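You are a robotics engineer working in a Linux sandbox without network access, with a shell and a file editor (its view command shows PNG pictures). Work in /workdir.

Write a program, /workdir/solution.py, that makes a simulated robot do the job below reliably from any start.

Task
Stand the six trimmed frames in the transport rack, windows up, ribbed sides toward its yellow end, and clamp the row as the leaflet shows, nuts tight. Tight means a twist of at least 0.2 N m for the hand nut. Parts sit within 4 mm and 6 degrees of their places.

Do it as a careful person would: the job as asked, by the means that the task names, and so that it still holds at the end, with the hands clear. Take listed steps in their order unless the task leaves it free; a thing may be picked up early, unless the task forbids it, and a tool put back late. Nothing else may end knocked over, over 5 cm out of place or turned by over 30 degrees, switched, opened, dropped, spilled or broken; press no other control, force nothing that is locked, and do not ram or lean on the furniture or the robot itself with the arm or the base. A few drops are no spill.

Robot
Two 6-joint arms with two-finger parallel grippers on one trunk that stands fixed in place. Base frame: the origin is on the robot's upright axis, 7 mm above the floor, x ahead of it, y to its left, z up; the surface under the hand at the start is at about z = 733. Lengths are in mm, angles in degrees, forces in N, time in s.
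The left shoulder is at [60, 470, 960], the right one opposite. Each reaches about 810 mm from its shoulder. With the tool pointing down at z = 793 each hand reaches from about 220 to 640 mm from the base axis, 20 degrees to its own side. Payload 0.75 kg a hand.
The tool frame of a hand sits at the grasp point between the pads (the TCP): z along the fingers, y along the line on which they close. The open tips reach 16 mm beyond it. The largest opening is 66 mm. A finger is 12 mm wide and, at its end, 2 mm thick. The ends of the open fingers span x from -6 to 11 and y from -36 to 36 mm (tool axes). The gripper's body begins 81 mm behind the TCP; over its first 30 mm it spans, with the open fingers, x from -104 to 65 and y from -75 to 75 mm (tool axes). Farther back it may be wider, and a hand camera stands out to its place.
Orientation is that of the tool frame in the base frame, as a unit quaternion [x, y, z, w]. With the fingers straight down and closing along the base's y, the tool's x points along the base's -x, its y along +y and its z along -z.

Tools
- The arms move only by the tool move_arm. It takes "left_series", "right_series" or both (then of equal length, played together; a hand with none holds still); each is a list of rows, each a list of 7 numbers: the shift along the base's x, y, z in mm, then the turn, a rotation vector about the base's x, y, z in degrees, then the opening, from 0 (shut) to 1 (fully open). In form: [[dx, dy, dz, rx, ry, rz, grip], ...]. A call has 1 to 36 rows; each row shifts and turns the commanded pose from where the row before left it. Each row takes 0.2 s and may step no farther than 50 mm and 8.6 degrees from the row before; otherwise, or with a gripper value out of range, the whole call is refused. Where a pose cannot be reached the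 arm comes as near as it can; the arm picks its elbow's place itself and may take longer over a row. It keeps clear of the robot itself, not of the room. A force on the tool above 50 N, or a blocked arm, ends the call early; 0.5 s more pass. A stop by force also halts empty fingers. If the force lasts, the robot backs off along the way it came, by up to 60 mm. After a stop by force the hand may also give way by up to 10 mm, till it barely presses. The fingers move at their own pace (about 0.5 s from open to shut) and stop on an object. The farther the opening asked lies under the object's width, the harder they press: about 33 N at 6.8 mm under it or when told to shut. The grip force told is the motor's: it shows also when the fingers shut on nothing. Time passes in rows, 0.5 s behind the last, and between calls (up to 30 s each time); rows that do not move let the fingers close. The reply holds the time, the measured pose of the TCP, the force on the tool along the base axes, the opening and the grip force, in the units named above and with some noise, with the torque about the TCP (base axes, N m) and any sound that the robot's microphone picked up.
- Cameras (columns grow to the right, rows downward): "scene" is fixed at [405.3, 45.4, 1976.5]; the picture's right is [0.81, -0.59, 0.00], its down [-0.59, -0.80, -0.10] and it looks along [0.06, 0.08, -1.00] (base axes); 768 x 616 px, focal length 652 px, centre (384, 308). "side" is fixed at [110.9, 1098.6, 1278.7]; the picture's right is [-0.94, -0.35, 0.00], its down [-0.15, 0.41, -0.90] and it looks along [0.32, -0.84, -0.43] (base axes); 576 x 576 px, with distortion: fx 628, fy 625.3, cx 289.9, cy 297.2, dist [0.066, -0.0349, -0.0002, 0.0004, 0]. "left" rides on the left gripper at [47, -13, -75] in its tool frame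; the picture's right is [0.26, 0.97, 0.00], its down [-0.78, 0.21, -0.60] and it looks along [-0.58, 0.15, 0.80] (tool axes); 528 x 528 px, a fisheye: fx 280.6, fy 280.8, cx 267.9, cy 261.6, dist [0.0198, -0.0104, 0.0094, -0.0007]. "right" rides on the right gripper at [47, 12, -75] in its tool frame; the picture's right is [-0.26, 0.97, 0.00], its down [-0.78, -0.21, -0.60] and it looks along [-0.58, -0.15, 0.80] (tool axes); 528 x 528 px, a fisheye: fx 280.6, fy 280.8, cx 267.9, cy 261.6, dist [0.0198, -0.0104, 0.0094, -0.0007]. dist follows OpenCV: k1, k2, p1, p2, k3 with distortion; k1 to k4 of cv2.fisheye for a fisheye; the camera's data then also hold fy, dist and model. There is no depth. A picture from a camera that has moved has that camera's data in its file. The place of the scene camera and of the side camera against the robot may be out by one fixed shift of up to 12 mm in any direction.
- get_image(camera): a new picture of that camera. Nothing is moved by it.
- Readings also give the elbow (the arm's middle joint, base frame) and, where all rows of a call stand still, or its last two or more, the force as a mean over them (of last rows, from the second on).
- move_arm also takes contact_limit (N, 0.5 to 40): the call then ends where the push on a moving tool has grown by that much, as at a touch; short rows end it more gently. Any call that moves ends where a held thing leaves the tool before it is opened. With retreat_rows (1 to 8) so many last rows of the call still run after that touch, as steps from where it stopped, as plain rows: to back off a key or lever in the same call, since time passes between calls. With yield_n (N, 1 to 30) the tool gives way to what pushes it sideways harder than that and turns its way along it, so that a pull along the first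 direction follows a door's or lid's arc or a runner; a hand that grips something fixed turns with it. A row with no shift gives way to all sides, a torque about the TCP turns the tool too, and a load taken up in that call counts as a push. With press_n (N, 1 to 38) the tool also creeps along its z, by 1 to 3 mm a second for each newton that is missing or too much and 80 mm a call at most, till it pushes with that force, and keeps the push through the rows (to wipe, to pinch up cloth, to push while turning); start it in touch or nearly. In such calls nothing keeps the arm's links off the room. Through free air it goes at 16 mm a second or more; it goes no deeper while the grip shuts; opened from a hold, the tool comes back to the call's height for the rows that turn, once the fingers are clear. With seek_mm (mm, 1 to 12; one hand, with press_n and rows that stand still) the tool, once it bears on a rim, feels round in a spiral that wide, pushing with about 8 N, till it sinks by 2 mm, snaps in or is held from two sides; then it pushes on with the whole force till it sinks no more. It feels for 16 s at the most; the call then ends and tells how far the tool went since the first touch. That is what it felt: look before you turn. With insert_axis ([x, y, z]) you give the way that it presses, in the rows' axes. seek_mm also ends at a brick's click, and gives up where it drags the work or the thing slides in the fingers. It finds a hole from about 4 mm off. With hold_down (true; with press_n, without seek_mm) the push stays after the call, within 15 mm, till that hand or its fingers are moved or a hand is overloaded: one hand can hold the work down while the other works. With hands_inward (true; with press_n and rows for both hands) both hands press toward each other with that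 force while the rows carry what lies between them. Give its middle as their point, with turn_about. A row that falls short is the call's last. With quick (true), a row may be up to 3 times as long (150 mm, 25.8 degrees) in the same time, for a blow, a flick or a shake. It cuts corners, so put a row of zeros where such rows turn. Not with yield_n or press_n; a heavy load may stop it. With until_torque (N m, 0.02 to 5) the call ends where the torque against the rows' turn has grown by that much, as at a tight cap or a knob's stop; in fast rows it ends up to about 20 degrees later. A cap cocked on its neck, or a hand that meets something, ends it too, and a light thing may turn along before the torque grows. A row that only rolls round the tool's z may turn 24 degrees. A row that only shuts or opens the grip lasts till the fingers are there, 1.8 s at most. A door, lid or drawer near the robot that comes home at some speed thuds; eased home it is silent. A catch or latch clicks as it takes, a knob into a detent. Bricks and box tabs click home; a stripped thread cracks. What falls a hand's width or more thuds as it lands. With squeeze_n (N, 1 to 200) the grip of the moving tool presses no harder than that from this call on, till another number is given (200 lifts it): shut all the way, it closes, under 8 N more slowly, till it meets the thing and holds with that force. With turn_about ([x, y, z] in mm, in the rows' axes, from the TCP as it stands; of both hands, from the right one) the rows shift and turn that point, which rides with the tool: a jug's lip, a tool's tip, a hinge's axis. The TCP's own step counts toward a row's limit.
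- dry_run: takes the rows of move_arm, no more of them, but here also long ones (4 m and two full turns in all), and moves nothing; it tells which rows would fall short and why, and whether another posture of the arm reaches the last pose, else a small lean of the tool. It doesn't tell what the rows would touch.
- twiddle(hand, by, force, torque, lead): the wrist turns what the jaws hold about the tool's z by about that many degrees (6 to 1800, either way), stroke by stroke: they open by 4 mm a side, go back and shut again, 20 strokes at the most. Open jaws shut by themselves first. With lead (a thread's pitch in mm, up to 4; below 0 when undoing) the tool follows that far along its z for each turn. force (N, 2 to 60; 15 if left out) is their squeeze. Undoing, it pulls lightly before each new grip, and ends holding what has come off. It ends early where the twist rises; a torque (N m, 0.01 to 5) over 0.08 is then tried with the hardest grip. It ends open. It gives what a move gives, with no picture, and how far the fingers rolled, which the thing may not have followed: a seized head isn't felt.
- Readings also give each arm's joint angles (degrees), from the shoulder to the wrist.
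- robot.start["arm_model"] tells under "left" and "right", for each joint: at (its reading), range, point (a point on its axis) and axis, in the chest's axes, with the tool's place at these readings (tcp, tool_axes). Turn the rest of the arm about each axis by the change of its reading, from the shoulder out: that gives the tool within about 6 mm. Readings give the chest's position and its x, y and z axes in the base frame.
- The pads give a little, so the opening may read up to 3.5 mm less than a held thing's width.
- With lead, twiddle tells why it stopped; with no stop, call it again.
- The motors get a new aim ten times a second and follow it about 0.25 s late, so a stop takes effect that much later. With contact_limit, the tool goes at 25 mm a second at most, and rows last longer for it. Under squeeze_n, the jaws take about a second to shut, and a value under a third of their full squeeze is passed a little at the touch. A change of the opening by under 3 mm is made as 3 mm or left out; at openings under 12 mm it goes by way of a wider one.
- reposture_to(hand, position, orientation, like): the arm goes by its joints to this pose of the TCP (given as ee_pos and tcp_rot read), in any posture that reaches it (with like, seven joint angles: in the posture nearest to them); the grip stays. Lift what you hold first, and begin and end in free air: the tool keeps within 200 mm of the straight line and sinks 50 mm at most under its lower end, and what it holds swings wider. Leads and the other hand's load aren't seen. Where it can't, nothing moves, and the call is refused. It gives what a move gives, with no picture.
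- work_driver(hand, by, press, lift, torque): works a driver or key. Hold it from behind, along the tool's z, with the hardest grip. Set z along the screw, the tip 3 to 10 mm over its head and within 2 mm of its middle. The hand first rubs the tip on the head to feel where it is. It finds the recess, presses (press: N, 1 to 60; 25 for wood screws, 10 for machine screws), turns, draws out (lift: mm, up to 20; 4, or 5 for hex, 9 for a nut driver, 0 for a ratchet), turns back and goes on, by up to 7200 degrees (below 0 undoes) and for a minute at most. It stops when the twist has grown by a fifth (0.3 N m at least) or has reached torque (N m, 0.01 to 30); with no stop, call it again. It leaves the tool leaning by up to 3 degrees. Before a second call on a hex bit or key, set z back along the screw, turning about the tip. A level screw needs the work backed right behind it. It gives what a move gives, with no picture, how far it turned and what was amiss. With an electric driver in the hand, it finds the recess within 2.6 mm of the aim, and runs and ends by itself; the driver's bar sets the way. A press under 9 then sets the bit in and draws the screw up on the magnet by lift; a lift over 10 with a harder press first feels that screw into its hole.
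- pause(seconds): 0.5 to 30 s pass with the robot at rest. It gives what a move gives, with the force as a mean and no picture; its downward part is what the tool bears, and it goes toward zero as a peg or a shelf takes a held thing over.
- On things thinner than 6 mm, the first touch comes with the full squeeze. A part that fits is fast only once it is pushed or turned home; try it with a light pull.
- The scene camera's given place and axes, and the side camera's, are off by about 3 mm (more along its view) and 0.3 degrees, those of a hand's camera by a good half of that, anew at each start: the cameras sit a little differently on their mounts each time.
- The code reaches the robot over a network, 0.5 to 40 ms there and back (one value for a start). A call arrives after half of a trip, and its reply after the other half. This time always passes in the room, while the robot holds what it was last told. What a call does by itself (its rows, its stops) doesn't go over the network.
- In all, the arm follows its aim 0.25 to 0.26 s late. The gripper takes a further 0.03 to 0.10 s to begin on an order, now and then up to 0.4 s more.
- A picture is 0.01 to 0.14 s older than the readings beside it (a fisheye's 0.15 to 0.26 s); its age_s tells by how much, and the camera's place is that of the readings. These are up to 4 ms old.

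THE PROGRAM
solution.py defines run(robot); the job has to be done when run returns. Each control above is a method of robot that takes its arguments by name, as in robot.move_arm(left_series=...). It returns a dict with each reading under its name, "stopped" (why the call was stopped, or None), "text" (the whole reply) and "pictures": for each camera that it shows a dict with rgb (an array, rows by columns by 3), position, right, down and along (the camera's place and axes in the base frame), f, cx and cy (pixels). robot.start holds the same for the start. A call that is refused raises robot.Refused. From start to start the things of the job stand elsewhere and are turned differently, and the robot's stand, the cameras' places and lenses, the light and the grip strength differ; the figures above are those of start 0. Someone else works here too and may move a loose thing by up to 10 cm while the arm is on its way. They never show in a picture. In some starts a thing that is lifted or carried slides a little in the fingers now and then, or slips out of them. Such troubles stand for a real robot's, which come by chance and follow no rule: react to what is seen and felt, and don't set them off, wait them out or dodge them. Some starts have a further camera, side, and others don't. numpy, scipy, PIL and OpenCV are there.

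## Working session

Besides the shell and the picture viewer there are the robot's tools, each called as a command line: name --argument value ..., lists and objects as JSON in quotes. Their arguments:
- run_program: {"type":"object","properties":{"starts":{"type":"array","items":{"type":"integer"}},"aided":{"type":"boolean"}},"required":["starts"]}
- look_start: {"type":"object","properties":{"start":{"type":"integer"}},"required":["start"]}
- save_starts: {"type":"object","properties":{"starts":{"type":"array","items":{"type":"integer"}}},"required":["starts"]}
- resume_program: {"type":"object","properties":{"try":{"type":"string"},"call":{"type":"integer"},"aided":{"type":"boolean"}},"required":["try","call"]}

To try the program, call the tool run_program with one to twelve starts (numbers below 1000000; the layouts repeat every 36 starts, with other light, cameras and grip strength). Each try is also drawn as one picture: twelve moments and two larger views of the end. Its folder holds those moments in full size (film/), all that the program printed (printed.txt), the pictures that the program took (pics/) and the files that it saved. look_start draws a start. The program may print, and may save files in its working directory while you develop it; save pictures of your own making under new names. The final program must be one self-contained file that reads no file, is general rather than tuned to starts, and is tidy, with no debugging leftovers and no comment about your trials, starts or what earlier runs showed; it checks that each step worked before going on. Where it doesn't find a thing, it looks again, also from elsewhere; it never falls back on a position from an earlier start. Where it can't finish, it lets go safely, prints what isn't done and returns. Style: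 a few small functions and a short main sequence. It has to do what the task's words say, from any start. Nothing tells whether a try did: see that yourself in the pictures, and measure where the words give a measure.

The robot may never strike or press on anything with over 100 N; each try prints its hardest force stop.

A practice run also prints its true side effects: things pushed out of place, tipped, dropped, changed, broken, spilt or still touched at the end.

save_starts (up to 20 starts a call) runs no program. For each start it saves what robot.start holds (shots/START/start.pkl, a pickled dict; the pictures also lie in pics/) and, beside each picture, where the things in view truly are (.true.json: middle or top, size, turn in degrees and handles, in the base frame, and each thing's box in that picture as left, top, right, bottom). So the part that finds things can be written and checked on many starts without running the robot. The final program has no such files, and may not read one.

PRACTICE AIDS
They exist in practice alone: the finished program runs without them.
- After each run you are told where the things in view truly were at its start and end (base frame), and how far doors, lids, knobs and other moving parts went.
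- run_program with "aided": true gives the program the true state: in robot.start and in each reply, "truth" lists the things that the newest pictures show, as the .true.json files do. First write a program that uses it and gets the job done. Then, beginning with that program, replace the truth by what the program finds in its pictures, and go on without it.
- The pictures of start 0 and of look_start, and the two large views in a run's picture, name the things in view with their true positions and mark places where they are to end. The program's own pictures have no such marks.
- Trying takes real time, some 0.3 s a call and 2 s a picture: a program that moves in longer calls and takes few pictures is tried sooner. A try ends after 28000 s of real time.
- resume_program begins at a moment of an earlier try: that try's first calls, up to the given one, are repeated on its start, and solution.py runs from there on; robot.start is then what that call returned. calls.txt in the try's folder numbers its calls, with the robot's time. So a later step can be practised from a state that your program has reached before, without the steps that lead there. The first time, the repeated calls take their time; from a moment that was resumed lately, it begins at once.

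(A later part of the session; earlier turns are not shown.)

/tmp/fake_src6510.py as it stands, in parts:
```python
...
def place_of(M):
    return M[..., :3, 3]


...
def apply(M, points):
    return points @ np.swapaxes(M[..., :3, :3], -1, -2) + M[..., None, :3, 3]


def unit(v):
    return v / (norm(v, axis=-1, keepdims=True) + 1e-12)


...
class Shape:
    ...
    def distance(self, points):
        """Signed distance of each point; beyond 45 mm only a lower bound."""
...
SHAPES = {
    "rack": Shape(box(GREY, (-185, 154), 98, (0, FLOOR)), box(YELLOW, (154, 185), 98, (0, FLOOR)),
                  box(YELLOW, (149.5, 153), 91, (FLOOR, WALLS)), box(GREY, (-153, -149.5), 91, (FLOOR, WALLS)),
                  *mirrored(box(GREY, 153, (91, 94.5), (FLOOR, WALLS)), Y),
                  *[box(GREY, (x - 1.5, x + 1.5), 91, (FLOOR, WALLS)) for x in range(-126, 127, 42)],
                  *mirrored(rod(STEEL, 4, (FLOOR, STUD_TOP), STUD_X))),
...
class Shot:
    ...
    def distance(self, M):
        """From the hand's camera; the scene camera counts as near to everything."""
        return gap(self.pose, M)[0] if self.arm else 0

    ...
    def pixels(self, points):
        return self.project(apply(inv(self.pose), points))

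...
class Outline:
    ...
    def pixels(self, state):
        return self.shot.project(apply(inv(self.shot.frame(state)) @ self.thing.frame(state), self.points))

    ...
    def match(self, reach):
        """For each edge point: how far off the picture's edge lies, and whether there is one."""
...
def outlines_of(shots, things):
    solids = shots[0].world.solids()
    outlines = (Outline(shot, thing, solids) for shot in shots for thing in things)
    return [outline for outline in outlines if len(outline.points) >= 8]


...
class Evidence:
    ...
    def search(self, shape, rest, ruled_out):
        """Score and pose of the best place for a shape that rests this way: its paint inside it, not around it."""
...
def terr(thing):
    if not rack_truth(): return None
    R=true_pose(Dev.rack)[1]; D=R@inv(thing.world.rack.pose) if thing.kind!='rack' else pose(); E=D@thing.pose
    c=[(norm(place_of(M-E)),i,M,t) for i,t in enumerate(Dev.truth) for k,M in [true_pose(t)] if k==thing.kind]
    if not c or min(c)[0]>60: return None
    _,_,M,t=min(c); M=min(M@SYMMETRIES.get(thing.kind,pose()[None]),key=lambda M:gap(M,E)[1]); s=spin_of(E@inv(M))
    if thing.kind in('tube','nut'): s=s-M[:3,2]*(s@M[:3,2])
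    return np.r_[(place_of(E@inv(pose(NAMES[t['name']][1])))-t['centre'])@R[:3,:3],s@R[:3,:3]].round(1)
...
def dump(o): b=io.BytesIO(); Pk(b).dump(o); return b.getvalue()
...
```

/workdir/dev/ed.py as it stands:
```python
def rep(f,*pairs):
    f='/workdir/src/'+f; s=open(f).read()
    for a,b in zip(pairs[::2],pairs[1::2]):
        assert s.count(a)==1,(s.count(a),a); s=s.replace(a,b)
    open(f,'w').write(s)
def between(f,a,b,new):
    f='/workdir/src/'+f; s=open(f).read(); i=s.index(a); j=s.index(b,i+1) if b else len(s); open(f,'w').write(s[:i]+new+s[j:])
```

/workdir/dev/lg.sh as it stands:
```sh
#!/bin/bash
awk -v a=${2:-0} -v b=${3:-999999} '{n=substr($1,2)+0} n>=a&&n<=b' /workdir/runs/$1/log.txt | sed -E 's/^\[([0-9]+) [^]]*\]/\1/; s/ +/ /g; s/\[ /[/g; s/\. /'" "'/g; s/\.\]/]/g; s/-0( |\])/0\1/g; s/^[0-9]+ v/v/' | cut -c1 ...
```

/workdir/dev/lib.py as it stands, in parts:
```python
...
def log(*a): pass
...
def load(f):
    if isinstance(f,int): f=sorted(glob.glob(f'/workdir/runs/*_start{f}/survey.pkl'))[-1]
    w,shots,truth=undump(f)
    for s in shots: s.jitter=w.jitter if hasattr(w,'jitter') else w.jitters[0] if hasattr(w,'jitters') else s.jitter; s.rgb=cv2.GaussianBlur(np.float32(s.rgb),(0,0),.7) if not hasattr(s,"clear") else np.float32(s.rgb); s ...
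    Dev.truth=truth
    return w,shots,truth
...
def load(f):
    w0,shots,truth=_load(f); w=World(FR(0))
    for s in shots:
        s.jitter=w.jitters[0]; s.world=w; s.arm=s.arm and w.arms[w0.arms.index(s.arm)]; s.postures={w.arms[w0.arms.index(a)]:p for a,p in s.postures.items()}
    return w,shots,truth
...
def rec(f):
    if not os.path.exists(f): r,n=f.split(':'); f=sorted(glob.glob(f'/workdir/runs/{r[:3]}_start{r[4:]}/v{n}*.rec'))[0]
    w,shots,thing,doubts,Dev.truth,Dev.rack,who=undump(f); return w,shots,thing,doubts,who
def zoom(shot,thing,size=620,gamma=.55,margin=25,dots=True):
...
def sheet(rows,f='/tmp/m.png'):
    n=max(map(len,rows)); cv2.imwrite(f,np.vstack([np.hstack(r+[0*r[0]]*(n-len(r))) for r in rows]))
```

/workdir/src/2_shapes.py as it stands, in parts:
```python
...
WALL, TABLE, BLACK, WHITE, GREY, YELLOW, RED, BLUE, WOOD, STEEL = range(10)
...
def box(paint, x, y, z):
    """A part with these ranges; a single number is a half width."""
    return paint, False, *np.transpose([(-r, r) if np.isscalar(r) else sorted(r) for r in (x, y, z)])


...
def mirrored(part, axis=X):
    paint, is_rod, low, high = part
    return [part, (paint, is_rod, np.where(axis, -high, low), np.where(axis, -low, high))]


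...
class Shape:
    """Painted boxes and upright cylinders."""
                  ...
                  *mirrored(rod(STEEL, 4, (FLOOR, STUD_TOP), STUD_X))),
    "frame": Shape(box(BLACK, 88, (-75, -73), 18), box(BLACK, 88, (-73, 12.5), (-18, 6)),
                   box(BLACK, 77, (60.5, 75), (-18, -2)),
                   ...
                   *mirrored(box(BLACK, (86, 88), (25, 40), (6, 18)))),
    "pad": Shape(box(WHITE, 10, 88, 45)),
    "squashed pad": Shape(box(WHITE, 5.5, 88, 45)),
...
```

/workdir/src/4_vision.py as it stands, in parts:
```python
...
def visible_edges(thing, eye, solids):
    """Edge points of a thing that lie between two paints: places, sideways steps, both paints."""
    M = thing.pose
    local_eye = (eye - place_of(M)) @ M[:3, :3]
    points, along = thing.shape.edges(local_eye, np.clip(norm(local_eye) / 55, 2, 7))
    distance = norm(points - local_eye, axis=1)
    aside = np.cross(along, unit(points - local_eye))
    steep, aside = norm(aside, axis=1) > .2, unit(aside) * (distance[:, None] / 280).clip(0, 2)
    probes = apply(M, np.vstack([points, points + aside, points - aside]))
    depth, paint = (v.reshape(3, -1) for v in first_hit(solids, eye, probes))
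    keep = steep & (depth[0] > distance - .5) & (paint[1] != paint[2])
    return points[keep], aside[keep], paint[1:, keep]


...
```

View /tmp/m.png

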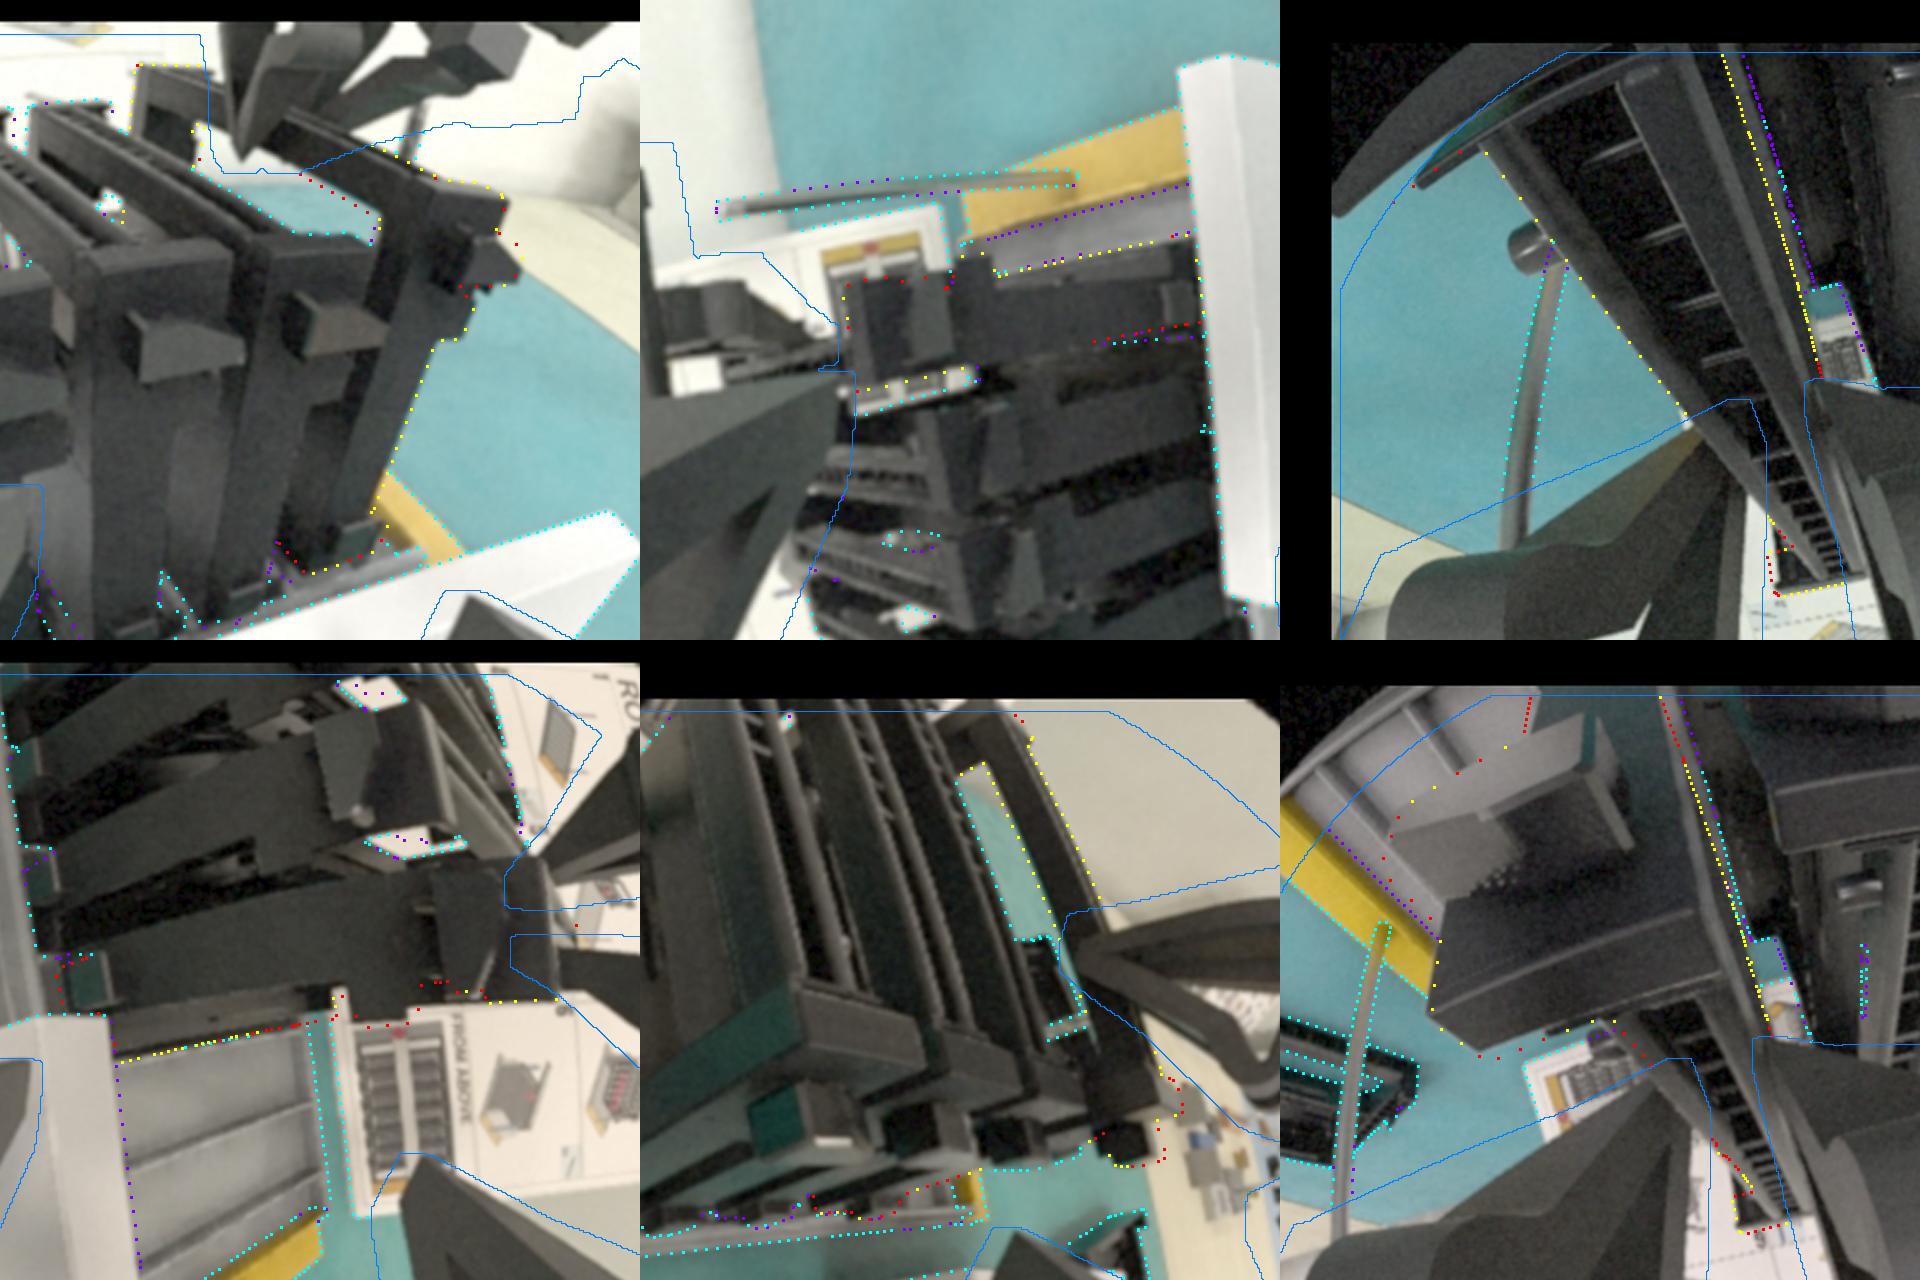

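```bash
cd /workdir && cat > dev/res.py <<'E'
# residuals per model edge of the frame, from views where the frame rests
exec(open('/workdir/dev/lib.py').read())
import re
def listing(kind,whos,runs='026'):
    out=[]
    for f in sorted(glob.glob(f'/workdir/runs/{runs}_start*/log.txt')):
        for l in open(f):
            m=re.search(r' (v\d+_\d) (\w+) (\w+) (\w+) ([\d.]+)',l)
            if m and m[2] in whos and m[4]==kind: out.append((f[:-7]+m[1]+'.rec',m[2],float(m[5])))
    return out
if __name__=='__main__':
    rows=[]
    for f,who,fit in listing('frame',('examine','approach')):
        w,shots,t,doubts,who=rec(f)
        if t.carrier is not w or fit<.5: continue
        if _spot(shots,t,doubts)<.5: continue
        for o in outlines_of(shots,[t]):
            miss,found=o.match(5); eye=apply(inv(t.pose),place_of(o.shot.pose)[None])[0]
            J=np.stack([((o.shot.pixels(apply(t.pose,o.points+.1*a))-o.pixels(w.state))*o.normals).sum(1)/(o.normals**2).sum(1)/.1 for a in np.eye(3)],1)
            n=unit(J); out=np.sign(t.shape.distance(o.points+n*.7)-t.shape.distance(o.points-n*.7))
            rows.append(np.c_[o.points,n*out[:,None],miss/norm(J,axis=1)*out,found,norm(o.points-eye,axis=1)])
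    np.save('/tmp/res.npy',np.vstack(rows)); print(len(rows))
E
cat > dev/res2.py <<'E'
exec(open('/workdir/dev/lib.py').read())
R=np.load('/tmp/res.npy'); S=SHAPES[os.environ.get('K','frame')]; seen=set()
print('all',len(R),'good %.3f'%np.mean((R[:,7]>0)&(abs(R[:,6])<1)))
for mid,half in zip(S.mid,S.half):
    for k in range(3):
        a,b=[j for j in range(3) if j!=k]
        for u in(-1,1):
            for v in(-1,1):
                pa,pb=mid[a]+u*half[a],mid[b]+v*half[b]
                m=(abs(R[:,a]-pa)<.01)&(abs(R[:,b]-pb)<.01)&(abs(R[:,k]-mid[k])<half[k])
                if m.sum()<40: continue
                r=R[m]; r=r[r[:,7]>0]; ang=np.degrees(np.arctan2(r[:,3+b]*v,r[:,3+a]*u))
                s=' '.join('%4.1f/%.1f(%4d)'%(np.median(x),np.median(abs(x-np.median(x))),len(x)) if len(x)>8 else ' '*14 for lo,hi in((-50,25),(25,65),(65,140)) for x in [r[(ang>lo)&(ang<=hi),6]])
                print('%s %4.0f..%4.0f %s%s=%6.1f %s%s=%6.1f'%('xyz'[k],mid[k]-half[k],mid[k]+half[k],'-+'[u>0],'xyz'[a],pa,'-+'[v>0],'xyz'[b],pb),s)
E
time python3 dev/res.py && python3 dev/res2.py
```

```text
154
all 28778 good 0.731
x  -88..  88 -y= -75.0 -z= -18.0 -0.0/0.2( 203) -0.1/0.2( 137) -1.5/1.4(1319)
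x  -88..  88 -y= -75.0 +z=  18.0 -0.3/0.4( 292) -0.3/0.3(1031) -0.2/0.2(1127)
x  -88..  88 +y= -73.0 -z= -18.0                                0.2/0.7( 136)
x  -88..  88 +y= -73.0 +z=  18.0                               -0.2/0.2( 868)
z  -18..  18 -x= -88.0 -y= -75.0 -0.3/0.4(  54)  0.2/0.1(  15)  0.0/0.1(  30)
z  -18..  18 +x=  88.0 -y= -75.0  0.0/0.3(  88)                -0.1/0.5(  16)
x  -88..  88 -y= -73.0 -z= -18.0                 0.6/0.2(  21) -0.1/1.1( 115)
x  -88..  88 +y=  12.5 -z= -18.0 -1.0/0.9( 472)  0.9/0.3( 831)  0.0/0.2( 380)
x  -88..  88 +y=  12.5 +z=   6.0 -0.2/0.3( 377) -1.2/0.4( 652) -0.5/0.3( 250)
y  -73..  12 -x= -88.0 -z= -18.0  0.1/0.4( 179) -0.1/0.1(  67) -0.4/0.5( 455)
y  -73..  12 -x= -88.0 +z=   6.0 -0.1/0.1( 131) -0.1/0.2( 339) -0.3/0.2( 157)
y  -73..  12 +x=  88.0 -z= -18.0 -0.0/0.4(  96) -0.1/0.1( 131) -0.9/0.7( 238)
y  -73..  12 +x=  88.0 +z=   6.0 -0.0/0.1( 118) -0.1/0.2( 519) -0.2/0.2( 219)
x  -77..  77 -y=  60.5 -z= -18.0 -0.1/0.2( 718) -0.2/0.2( 625) -0.7/0.5(  75)
x  -77..  77 -y=  60.5 +z=  -2.0  0.1/0.1( 504)  0.4/0.3( 459)  0.2/0.3(  82)
x  -77..  77 +y=  75.0 -z= -18.0 -0.5/0.4( 784) -1.1/0.6( 420) -0.5/0.3(1072)
x  -77..  77 +y=  75.0 +z=  -2.0 -0.2/0.4( 598) -0.3/0.3( 893) -0.0/0.1( 951)
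y   60..  75 -x= -77.0 -z= -18.0                               -0.2/0.3(  44)
x -102.. -88 -y=  53.0 -z= -13.0                -0.2/0.4(  22)               
x -102.. -88 -y=  53.0 +z=  12.0  0.0/0.2(  26)  0.4/0.5(  37)  0.7/0.5(  30)
x -102.. -88 +y=  65.0 -z= -13.0  0.7/0.4(  32)  0.7/0.4(  22)  0.2/0.2(  29)
x -102.. -88 +y=  65.0 +z=  12.0 -2.2/0.5(  19) -3.5/0.6(  23) -0.9/1.3(  40)
y   53..  65 -x=-102.0 -z= -13.0 -0.1/0.4(  22) -0.4/0.1(  15) -0.2/0.3(  27)
y   53..  65 -x=-102.0 +z=  12.0  0.2/0.3(  35)  0.1/0.7(  68) -0.1/0.7(  31)
z  -13..  12 -x=-102.0 -y=  53.0  0.0/0.3(  35) -0.2/0.8(  44) -0.0/0.7(  27)
z  -13..  12 -x=-102.0 +y=  65.0  0.1/0.5(  69)  0.3/0.7( 192) -2.7/0.8(  10)
y  -60.. -45 -x= -95.0 -z= -13.0 -0.2/0.4(  37)                              
y  -60.. -45 -x= -95.0 +z=   1.0  0.5/0.1(  46)  0.6/0.2(  60)               
z  -13..   1 -x= -95.0 +y= -45.0  0.3/0.2(  54)                              
x   75..  88 -y=  12.5 -z= -18.0                                0.1/0.3(  52)
y   12..  61 -x=  75.0 -z= -18.0  0.3/0.3( 204) -0.3/0.2( 339)  0.2/0.2(  88)
y   12..  61 -x=  75.0 +z=   6.0  0.2/0.6(  49)  0.1/0.3(  57) -0.2/0.2( 137)
y   12..  61 +x=  88.0 -z= -18.0  0.1/0.2(  73) -0.1/0.1( 104) -0.2/0.2( 110)
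y   12..  61 +x=  88.0 +z=   6.0  0.3/1.0(  67) -0.0/0.2( 120) -0.0/0.2(  64)
x  -88.. -75 -y=  12.5 -z= -18.0                                0.2/0.3(  64)
x  -88.. -75 +y=  61.0 -z= -18.0                               -0.4/0.5(  41)
y   12..  61 -x= -88.0 -z= -18.0  0.0/0.2( 100) -0.1/0.1(  49) -0.2/0.4( 325)
y   12..  61 -x= -88.0 +z=   6.0  0.2/0.4(  52)  0.1/0.2(  76) -0.3/0.2(  31)
y   12..  61 +x= -75.0 -z= -18.0  0.5/0.3(  99)  0.0/0.3( 238)  0.1/0.6(  19)
y   12..  61 +x= -75.0 +z=   6.0  0.3/0.3( 129) -0.1/0.4(  79) -0.3/0.4(  55)
x   77..  88 -y=  61.0 +z=  15.0  0.8/2.2(  16)  1.0/1.2(  12)  0.3/0.6(  28)
x   77..  88 +y=  75.0 -z= -18.0 -0.3/0.4(  21) -0.8/0.2(  31) -0.3/0.3(  78)
x   77..  88 +y=  75.0 +z=  15.0  0.1/0.2(  64) -0.3/0.3(  68) -0.4/0.3(  54)
y   61..  75 -x=  77.0 +z=  15.0 -0.5/0.4(  21) -1.7/0.9(  35) -1.9/0.7(  63)
y   61..  75 +x=  88.0 -z= -18.0  0.2/0.3(  17) -0.1/0.1(  25) -0.1/0.2(  29)
y   61..  75 +x=  88.0 +z=  15.0  0.2/0.1(  28) -0.1/0.1(  99) -0.2/0.2(  65)
z  -18..  15 -x=  77.0 -y=  61.0 -1.3/1.1(  15) -2.0/1.0(  22)               
z  -18..  15 -x=  77.0 +y=  75.0 -0.4/0.3(  21) -0.2/0.6(  64)  0.2/0.2(  98)
z  -18..  15 +x=  88.0 -y=  61.0  0.4/0.1(  11)  1.7/1.0(  13)               
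z  -18..  15 +x=  88.0 +y=  75.0  0.0/0.1( 112) -0.0/0.2( 349)  0.2/0.2( 156)
x  -88.. -77 -y=  61.0 -z= -18.0                               -0.4/0.5(  41)
x  -88.. -77 +y=  75.0 -z= -18.0 -0.4/0.7(  45) -0.6/0.2(  25)  0.0/0.2(  86)
x  -88.. -77 +y=  75.0 +z=  15.0  0.1/0.1(  38) -0.4/0.3(  91) -0.7/0.2(  77)
y   61..  75 -x= -88.0 -z= -18.0  0.3/0.4(  29) -0.2/0.2(   9) -0.1/0.2(  70)
y   61..  75 -x= -88.0 +z=  15.0  0.2/0.2(  18) -0.0/0.2(  77) -0.2/0.2(  47)
y   61..  75 +x= -77.0 -z= -18.0                               -0.2/0.3(  44)
y   61..  75 +x= -77.0 +z=  15.0 -0.7/0.2(  22) -2.2/1.0(  40) -1.9/0.7(  69)
z  -18..  15 -x= -88.0 +y=  75.0  0.1/0.1(  54) -0.1/0.2( 104)  0.1/0.2( 157)
z  -18..  15 +x= -77.0 -y=  61.0 -1.1/1.4(  13) -1.5/1.3(  23)               
z  -18..  15 +x= -77.0 +y=  75.0 -0.4/0.5(  56) -0.3/0.4(  86) -0.3/0.3(  42)
y  -73.. -57 -x=  86.0 +z=  18.0                               -0.3/0.2(  85)
y  -73.. -57 +x=  88.0 -z= -18.0 -0.2/0.2(  12) -0.1/0.1(  19) -1.2/1.1(  48)
y  -73.. -57 +x=  88.0 +z=  18.0 -0.0/0.2(  30) -0.1/0.2(  75) -0.6/0.2(  11)
z  -18..  18 +x=  88.0 +y= -57.0  0.0/0.1(  56)  0.0/0.3(  98)  0.6/0.1(   9)
y  -73.. -57 -x= -88.0 -z= -18.0  2.4/0.5(  11) -0.1/0.1(  12) -1.0/1.0(  87)
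y  -73.. -57 -x= -88.0 +z=  18.0 -0.0/0.2(  32) -0.2/0.2(  63) -0.5/0.3(  37)
z  -18..  18 -x= -88.0 +y= -57.0 -0.2/0.3(  70)  0.3/0.2(  55)               
y   25..  40 -x=  86.0 +z=  18.0                -0.8/0.1(  11) -0.2/0.3( 130)
y   25..  40 +x=  88.0 +z=  18.0  0.0/0.1(  25) -0.1/0.1( 126) -0.3/0.2(  31)
z    6..  18 -x=  86.0 -y=  25.0 -0.4/0.1(  20) -0.8/0.2(  94) -0.7/0.2(  57)
z    6..  18 -x=  86.0 +y=  40.0                                0.2/0.3(  22)
z    6..  18 +x=  88.0 -y=  25.0  0.0/0.1(  20) -0.3/0.2(  33) -0.6/0.4(  13)
z    6..  18 +x=  88.0 +y=  40.0 -0.0/1.0(  11) -0.0/0.4(  46) -0.0/0.2(   9)
y   25..  40 -x= -88.0 +z=  18.0 -0.0/0.1(  41) -0.1/0.3(  97) -0.4/0.3(  46)
y   25..  40 +x= -86.0 +z=  18.0                -1.0/0.2(  23) -0.7/0.3(  89)
z    6..  18 -x= -88.0 -y=  25.0                -0.3/0.2(  30) -0.4/0.2(  26)
z    6..  18 -x= -88.0 +y=  40.0  0.2/0.2(  33) -0.0/0.3(  33) -0.1/0.4(  12)
z    6..  18 +x= -86.0 -y=  25.0 -0.5/0.2(  31) -0.8/0.4(  60) -0.4/0.3(  14)
z    6..  18 +x= -86.0 +y=  40.0                                0.0/0.4(  15)
real	1m57.762s
user	1m56.173s
sys	0m0.766s
```

```bash
cd /workdir && cat > dev/rv2.py <<'E'
exec(open('/workdir/dev/lib.py').read())
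rows=[]
for f in sys.argv[1:]:
    w,shots,t,doubts,who=rec(f); e0=terr(t); a=[zoom(s,t,int(os.environ.get('S',620)),margin=0) for s in shots]; fit=_spot(shots,t,doubts); print(f,who,t.kind,'%.2f'%fit,e0,terr(t))
    rows.append(a+[zoom(s,t,int(os.environ.get('S',620)),margin=0) for s in shots])
sheet(rows)
E
S=800 python3 dev/rv2.py 026_7:1383_3 026_2:0474_4
```

```text
026_7:1383_3 ['take'] frame 0.88 [-0.4 -3.5 -0.4 -0.4 -0.  -0.1] [ 1.2 -2.8  0.6 -0.3 -2.3 -0. ]
026_2:0474_4 ['take'] frame 0.84 [2.4 4.9 0.1 0.  0.8 0.4] [ 4.4  5.   0.9 -0.7 -1.4  0.3]
```

View /tmp/m.png

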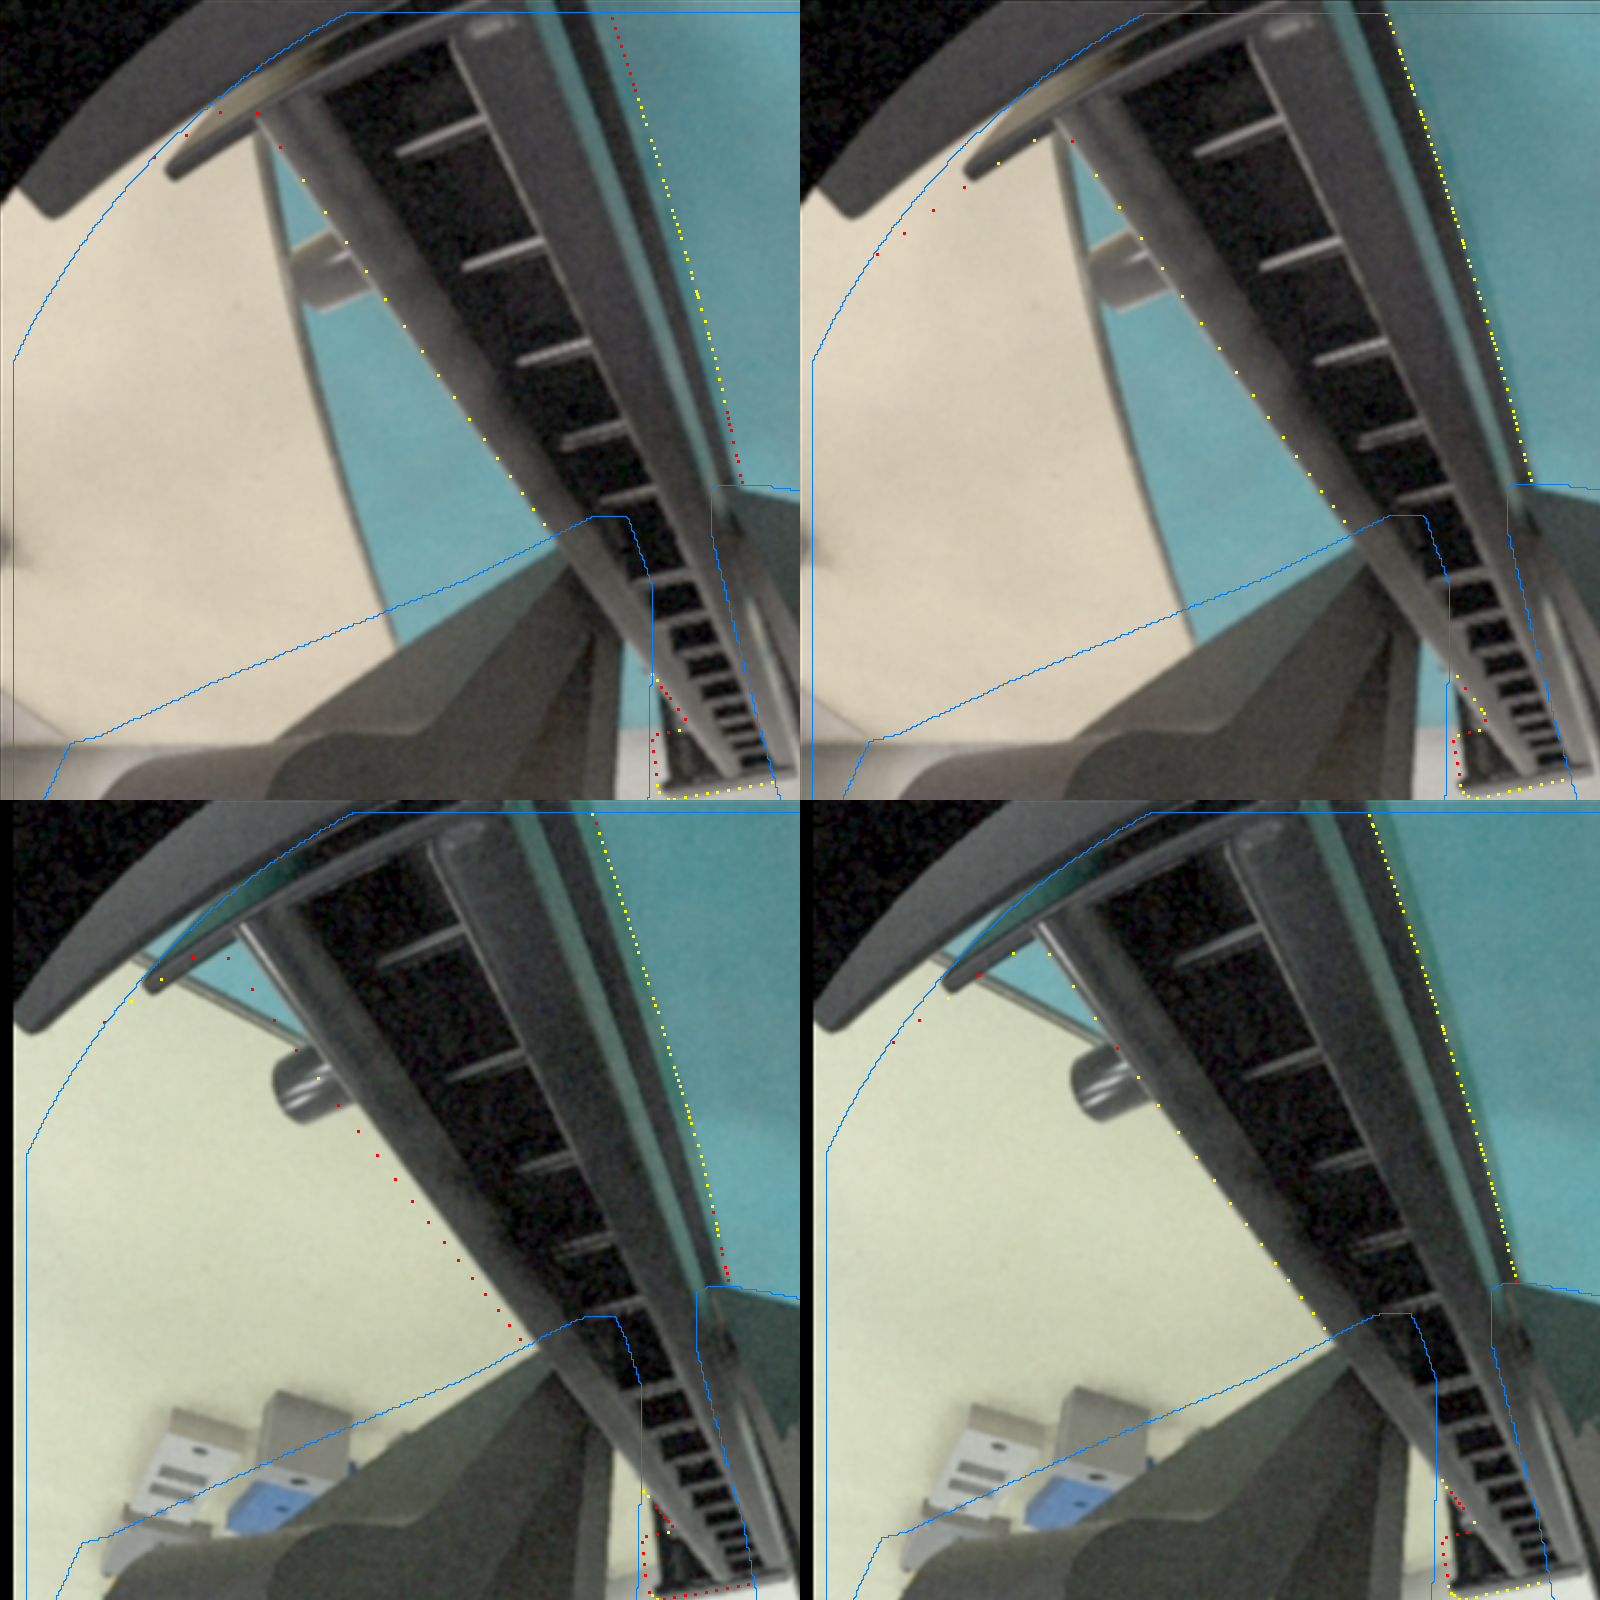

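```bash
cd /workdir && cat > dev/chain.py <<'E'
# replay take -> insert looks for held things; error of the lowest point in the rack's axes
exec(open('/workdir/dev/lib.py').read())
import re
kind=os.environ.get('K','frame'); part,parts=map(int,os.environ.get('P','0/1').split('/'))
exec(os.environ.get('X',''))
chains=[]
for f in sorted(glob.glob('/workdir/runs/%s_start*/log.txt'%os.environ.get('R','026'))):
    cur=None
    for l in open(f):
        m=re.search(r' (v\d+_\d) (\w+) (\w+) (\w+) ([\d.]+)',l)
        if m and m[2]=='take' and m[4]==kind: cur=[f[:-7]+m[1]+'.rec']
        elif m and m[2]=='insert' and cur:
            cur.append(f[:-7]+m[1]+'.rec')
            if len(cur)==2: chains.append(cur)
        elif 'CHECKPOINT' in l: cur=None
def low(t):
    e=terr(t); h={'frame':75,'pad':45,'tube':78}.get(kind,0)
    return np.full(4,np.nan) if e is None else np.array([e[0]-np.radians(e[4])*h,e[1],e[4],e[5]])
out=[]
for c in chains[part::parts]:
    prev=None; es=[]
    for f in c[:1+2*int(os.environ.get('N',2))]:
        w,shots,t,doubts,who=rec(f)
        if prev: w.state,w.cov=prev
        held=[a.held for a in w.arms if a.held][0]
        fit=_spot(shots,t,doubts); prev=w.state,w.cov
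        if t is held: hf=fit
        if t.kind=='rack' or who==['take']: es.append(np.r_[low(held),hf])
    out.append((c[0][14:-4],es))
pickle.dump(out,open('/tmp/chain%d.pkl'%part,'wb'))
E
cat > dev/chain.sh <<'E'
#!/bin/bash
cd /workdir; P=0/2 python3 dev/chain.py & P=1/2 python3 dev/chain.py; wait
python3 - <<'P'
import pickle,numpy as np,os
np.set_printoptions(suppress=True,precision=2,linewidth=200)
o=sorted(sum((pickle.load(open('/tmp/chain%d.pkl'%k,'rb')) for k in(0,1)),[]),key=lambda r:r[0])
for k in range(4):
    e=np.array([es[k] for n,es in o if len(es)>k])
    if len(e): print(k,len(e),'rms x,y,tilt,yaw',np.sqrt(np.nanmean(e[:,:4]**2,0)),'|x|>2:',(abs(e[:,0])>2).sum(),'fit',e[:,4].mean().round(2),e[:,4].min().round(2))
for n,es in o:
    if max(abs(e[0]) for e in es[1:])>float(os.environ.get('T',99)): print(n,*[e.round(1) for e in es])
P
E
chmod +x dev/chain.sh; time dev/chain.sh
cd src && PYTHONPATH=../dev python3 - <<'E'
from ed import *
rep('4_vision.py','''    """Edge points of a thing that lie between two paints: places, sideways steps, both paints."""''','''    """Edge points of a thing between two paints, neither a black face that mirrors: places, sideways steps, paints."""''',
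'''    keep = steep & (depth[0] > distance - .5) & (paint[1] != paint[2])''','''    mirrors = (paint[1:] == BLACK) & (depth[1:] < distance - 3 * norm(aside, axis=1))
    keep = steep & (depth[0] > distance - .5) & (paint[1] != paint[2]) & ~mirrors.any(0)''')
between('2_shapes.py','    "frame": Shape(','    "pad": Shape','''    "frame": Shape(box(BLACK, 88, (-75, -73.2), 18), box(BLACK, 88, (-73.2, 12), (-18, 5.7)),
                   box(BLACK, 77, (60.4, 74.8), (-18, -2)),
                   box(BLACK, (-102, -88), (53, 65.5), (-13, 7)), box(BLACK, (-102, -88), (53, 59), (7, 13)),
                   box(BLACK, (-95, -88), (-60, -45), (-13, 1)),
                   *mirrored(box(BLACK, (75, 88), (12, 61), (-18, 5.8))),
                   *mirrored(box(BLACK, (77, 88), (61, 74.8), (-18, 5.8))),
                   *mirrored(box(BLACK, (77.5, 88), (73, 74.8), (5.8, 14.8))),
                   *mirrored(box(BLACK, (86, 88), (40, 73), (5.8, 14.8))),
                   *mirrored(box(BLACK, (86, 88), (25, 40), (5.8, 17.7))),
                   *mirrored(box(BLACK, (86, 88), (-73.2, -57), (5.7, 17.7)))),
''')
E
cd ..; sed -n '/"frame": Shape/,/"squashed/p' src/2_shapes.py; dev/chain.sh
```

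```text
0 47 rms x,y,tilt,yaw [6.37 2.07 4.4  0.61] |x|>2: 28 fit 0.83 0.51
1 47 rms x,y,tilt,yaw [2.54 1.   1.16 0.6 ] |x|>2: 18 fit 0.72 0.47
2 19 rms x,y,tilt,yaw [2.63 0.77 1.17 0.76] |x|>2: 11 fit 0.75 0.59
    "frame": Shape(box(BLACK, 88, (-75, -73.2), 18), box(BLACK, 88, (-73.2, 12), (-18, 5.7)),
                   box(BLACK, 77, (60.4, 74.8), (-18, -2)),
                   box(BLACK, (-102, -88), (53, 65.5), (-13, 7)), box(BLACK, (-102, -88), (53, 59), (7, 13)),
                   box(BLACK, (-95, -88), (-60, -45), (-13, 1)),
                   *mirrored(box(BLACK, (75, 88), (12, 61), (-18, 5.8))),
                   *mirrored(box(BLACK, (77, 88), (61, 74.8), (-18, 5.8))),
                   *mirrored(box(BLACK, (77.5, 88), (73, 74.8), (5.8, 14.8))),
                   *mirrored(box(BLACK, (86, 88), (40, 73), (5.8, 14.8))),
                   *mirrored(box(BLACK, (86, 88), (25, 40), (5.8, 17.7))),
                   *mirrored(box(BLACK, (86, 88), (-73.2, -57), (5.7, 17.7)))),
    "pad": Shape(box(WHITE, 10, 88, 45)),
    "squashed pad": Shape(box(WHITE, 5.5, 88, 45)),
0 47 rms x,y,tilt,yaw [6.26 1.95 4.33 0.66] |x|>2: 24 fit 0.9 0.65
1 47 rms x,y,tilt,yaw [1.38 0.74 0.53 0.48] |x|>2: 6 fit 0.86 0.67
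2 19 rms x,y,tilt,yaw [1.34 0.76 0.53 0.53] |x|>2: 2 fit 0.86 0.7
real	4m36.873s
user	8m2.375s
sys	0m1.503s
```

```bash
cd /workdir && python3 - <<'P'
import pickle,numpy as np,os
np.set_printoptions(suppress=True,precision=2,linewidth=200)
o=sorted(sum((pickle.load(open('/tmp/chain%d.pkl'%k,'rb')) for k in(0,1)),[]),key=lambda r:r[0])
for n,es in o:
    if max(abs(e[0]) for e in es[1:])>1.7: print(n,*[e.round(1) for e in es])
print(np.nanmean([es[1] for n,es in o],0))
P
python3 dev/res.py && python3 dev/res2.py > /tmp/res.txt; head -1 /tmp/res.txt; python3 - <<'P'
import re
for l in open('/tmp/res.txt'):
    if any(abs(float(a))>=.55 and int(n)>25 or float(b)>.6 and int(n)>60 for a,b,n in re.findall(r'(-?[\d.]+)/([\d.]+)\( *(\d+)\)',l)): print(l.rstrip())
P
```

```text
026_start0/v0462_4 [ 4.6  0.7 -2.8 -0.2  0.8] [-1.1  0.5  0.1 -0.6  1. ] [-1.9  0.2  0.2 -1.   0.9]
026_start0/v0551_5 [-5.  -1.   1.8 -0.2  0.9] [ 1.9 -0.8 -1.  -1.3  0.7]
026_start11/v0073_4 [-1.2  0.9  0.2 -0.5  1. ] [-2.1  0.3  0.7 -0.6  0.9]
026_start2/v0339_7 [ 9.6 -0.8 -7.2  1.   1. ] [ 3.6  0.7 -1.2  0.4  0.7]
026_start2/v0876_2 [0.4 0.5 0.1 0.9 0.9] [-1.9  0.1  0.3  0.6  0.9] [-0.4 -0.5 -0.1  0.4  0.9]
026_start29/v0152_8 [-1.3 -1.8  0.3  0.5  1. ] [ 2.8 -2.1 -0.1 -0.   0.8]
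026_start5/v0155_5 [-8.6  0.1  4.8  0.1  0.7] [ 2.3 -0.5 -0.4  0.   0.9] [ 0.5 -0.1  0.4  0.2  0.8]
026_start5/v0245_6 [-2.5 -0.3  0.7  0.1  0.9] [ 0.4 -0.2 -0.4  0.3  0.7] [ 2.6  0.2 -1.5  0.6  0.7]
026_start7/v0290_5 [-2.9  0.7  0.4  0.1  0.9] [-2.2  0.2  0.2 -0.1  0.9] [-3.8 -0.5  1.2 -1.   0.8]
026_start9/v0074_4 [-1.6  1.   0.9 -0.4  1. ] [-2.  -0.6  0.9 -0.5  0.9]
026_start9/v0126_1 [-1.   1.1 -0.1 -0.3  1. ] [-2.   0.1  0.6 -0.1  0.8]
026_start9/v0227_5 [-0.2 -0.  -1.   0.3  0.9] [-3.9 -1.   1.5 -0.1  0.8]
[-0.28 -0.04  0.07 -0.12  0.86]
155
all 20929 good 0.861
x  -88..  88 +y=  12.0 -z= -18.0  1.4/0.3(  90)  0.9/0.4( 806)  0.0/0.1( 291)
x  -88..  88 +y=  12.0 +z=   5.7 -0.0/0.2( 381) -0.7/0.4( 651) -0.3/0.3( 212)
x  -77..  77 -y=  60.4 +z=  -2.0  0.2/0.2( 536)  0.7/0.5( 446)  0.2/0.3(  75)
x  -77..  77 +y=  74.8 -z= -18.0 -0.5/0.1(  35) -1.0/0.6( 418) -0.4/0.2(1063)
x -102.. -88 +y=  59.0 +z=  13.0  0.7/0.5(  26) -0.4/0.3(  28) -0.7/0.4(  31)
y  -60.. -45 -x= -95.0 +z=   1.0  0.6/0.3(  45)  0.7/0.2(  54)
x   77..  88 +y=  74.8 -z= -18.0                -0.7/0.3(  28) -0.2/0.3(  81)
z  -18..   6 -x=  77.0 +y=  74.8                 1.1/0.4(  28)  0.1/0.2(  30)
z  -18..   6 +x= -77.0 +y=  74.8  1.6/1.0(  19)  0.8/0.9(  36)  0.2/0.1(  16)
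y   40..  73 +x= -86.0 +z=  14.8                 1.4/0.7(  26) -0.3/0.2( 156)
z    6..  18 -x=  86.0 -y=  25.0                -0.7/0.2(  94) -0.4/0.2(  57)
y   25..  40 +x= -86.0 +z=  17.7                -0.6/0.1(  27) -0.1/0.2(  93)
```

```bash
cd /workdir/src && PYTHONPATH=../dev python3 - <<'E'
from ed import *
rep('2_shapes.py','''box(BLACK, 88, (-73.2, 12), (-18, 5.7)),
                   box(BLACK, 77, (60.4, 74.8), (-18, -2)),''','''box(BLACK, 88, (-73.2, 11.8), (-18, 5.6)),
                   box(BLACK, 75, (11.8, 13.2), (-18, -10)), box(BLACK, 77, (60.2, 74.5), (-17.6, -1.8)),''',
'(75, 88), (12, 61)','(75, 88), (11.8, 61)','(-73.2, -57), (5.7, 17.7)','(-73.2, -57), (5.6, 17.7)')
E
cd ..; for a in "9 227" "2 339" "7 290"; do set -- $a; dev/lg.sh 026_start$1 $2 $(($2+45)) | grep "insert.*frame\|poke" | head -4; done; cat >> dev/chain.py <<'E'
E
sed -i 's/^out=\[\]$/out=[]; rows=[]\nif len(sys.argv)>1: chains=[c for c in chains if any(a in c[0] for a in sys.argv[1:])]/; s/^    out.append((c\[0\]\[14:-4\],es))/    out.append((c[0][14:-4],es))\n    if len(sys.argv)>1: print(out[-1]); rows.append([zoom(s,held,int(os.environ.get("S",620))) for s in shots]); sheet(rows)/' dev/chain.py; N=1 python3 dev/chain.py start9/v0227 start2/v0339
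```

```text
v0240_6 insert rrl frame 0.52++ moved 2.1 0.9 err [-0.2 -1.1 -0.2 0 -0.1 -0.3]
247 poke 1.5 [0.7 2 ]
v0354_8 insert llr frame 0.67++ moved 0.7 0.8 err [1.9 0.9 -0.4 -0.9 -1.1 0.2]
364 poke 1.6 [0.9 2.2]
v0302_6 insert rrl frame 0.82 moved 0.4 0.8 err [-1.6 0 -0.7 0.2 0.7 -0.3]
307 poke 12.5 [0.4 2 ]
v0317_8 insert rrl frame 0.78 moved 0.7 0.8 err [-2.5 0.5 -0.3 -0.3 1.4 -1.3]
320 poke 12.9 [0.4 2.9]
('026_start2/v0339_7', [array([ 9.56, -1.  , -7.  ,  1.  ,  1.  ]), array([ 3.83,  0.6 , -1.4 ,  0.6 ,  0.76])])
('026_start9/v0227_5', [array([-0.45, -0.1 , -0.8 ,  0.3 ,  0.87]), array([-3.86, -1.1 ,  1.5 , -0.1 ,  0.82])])
```

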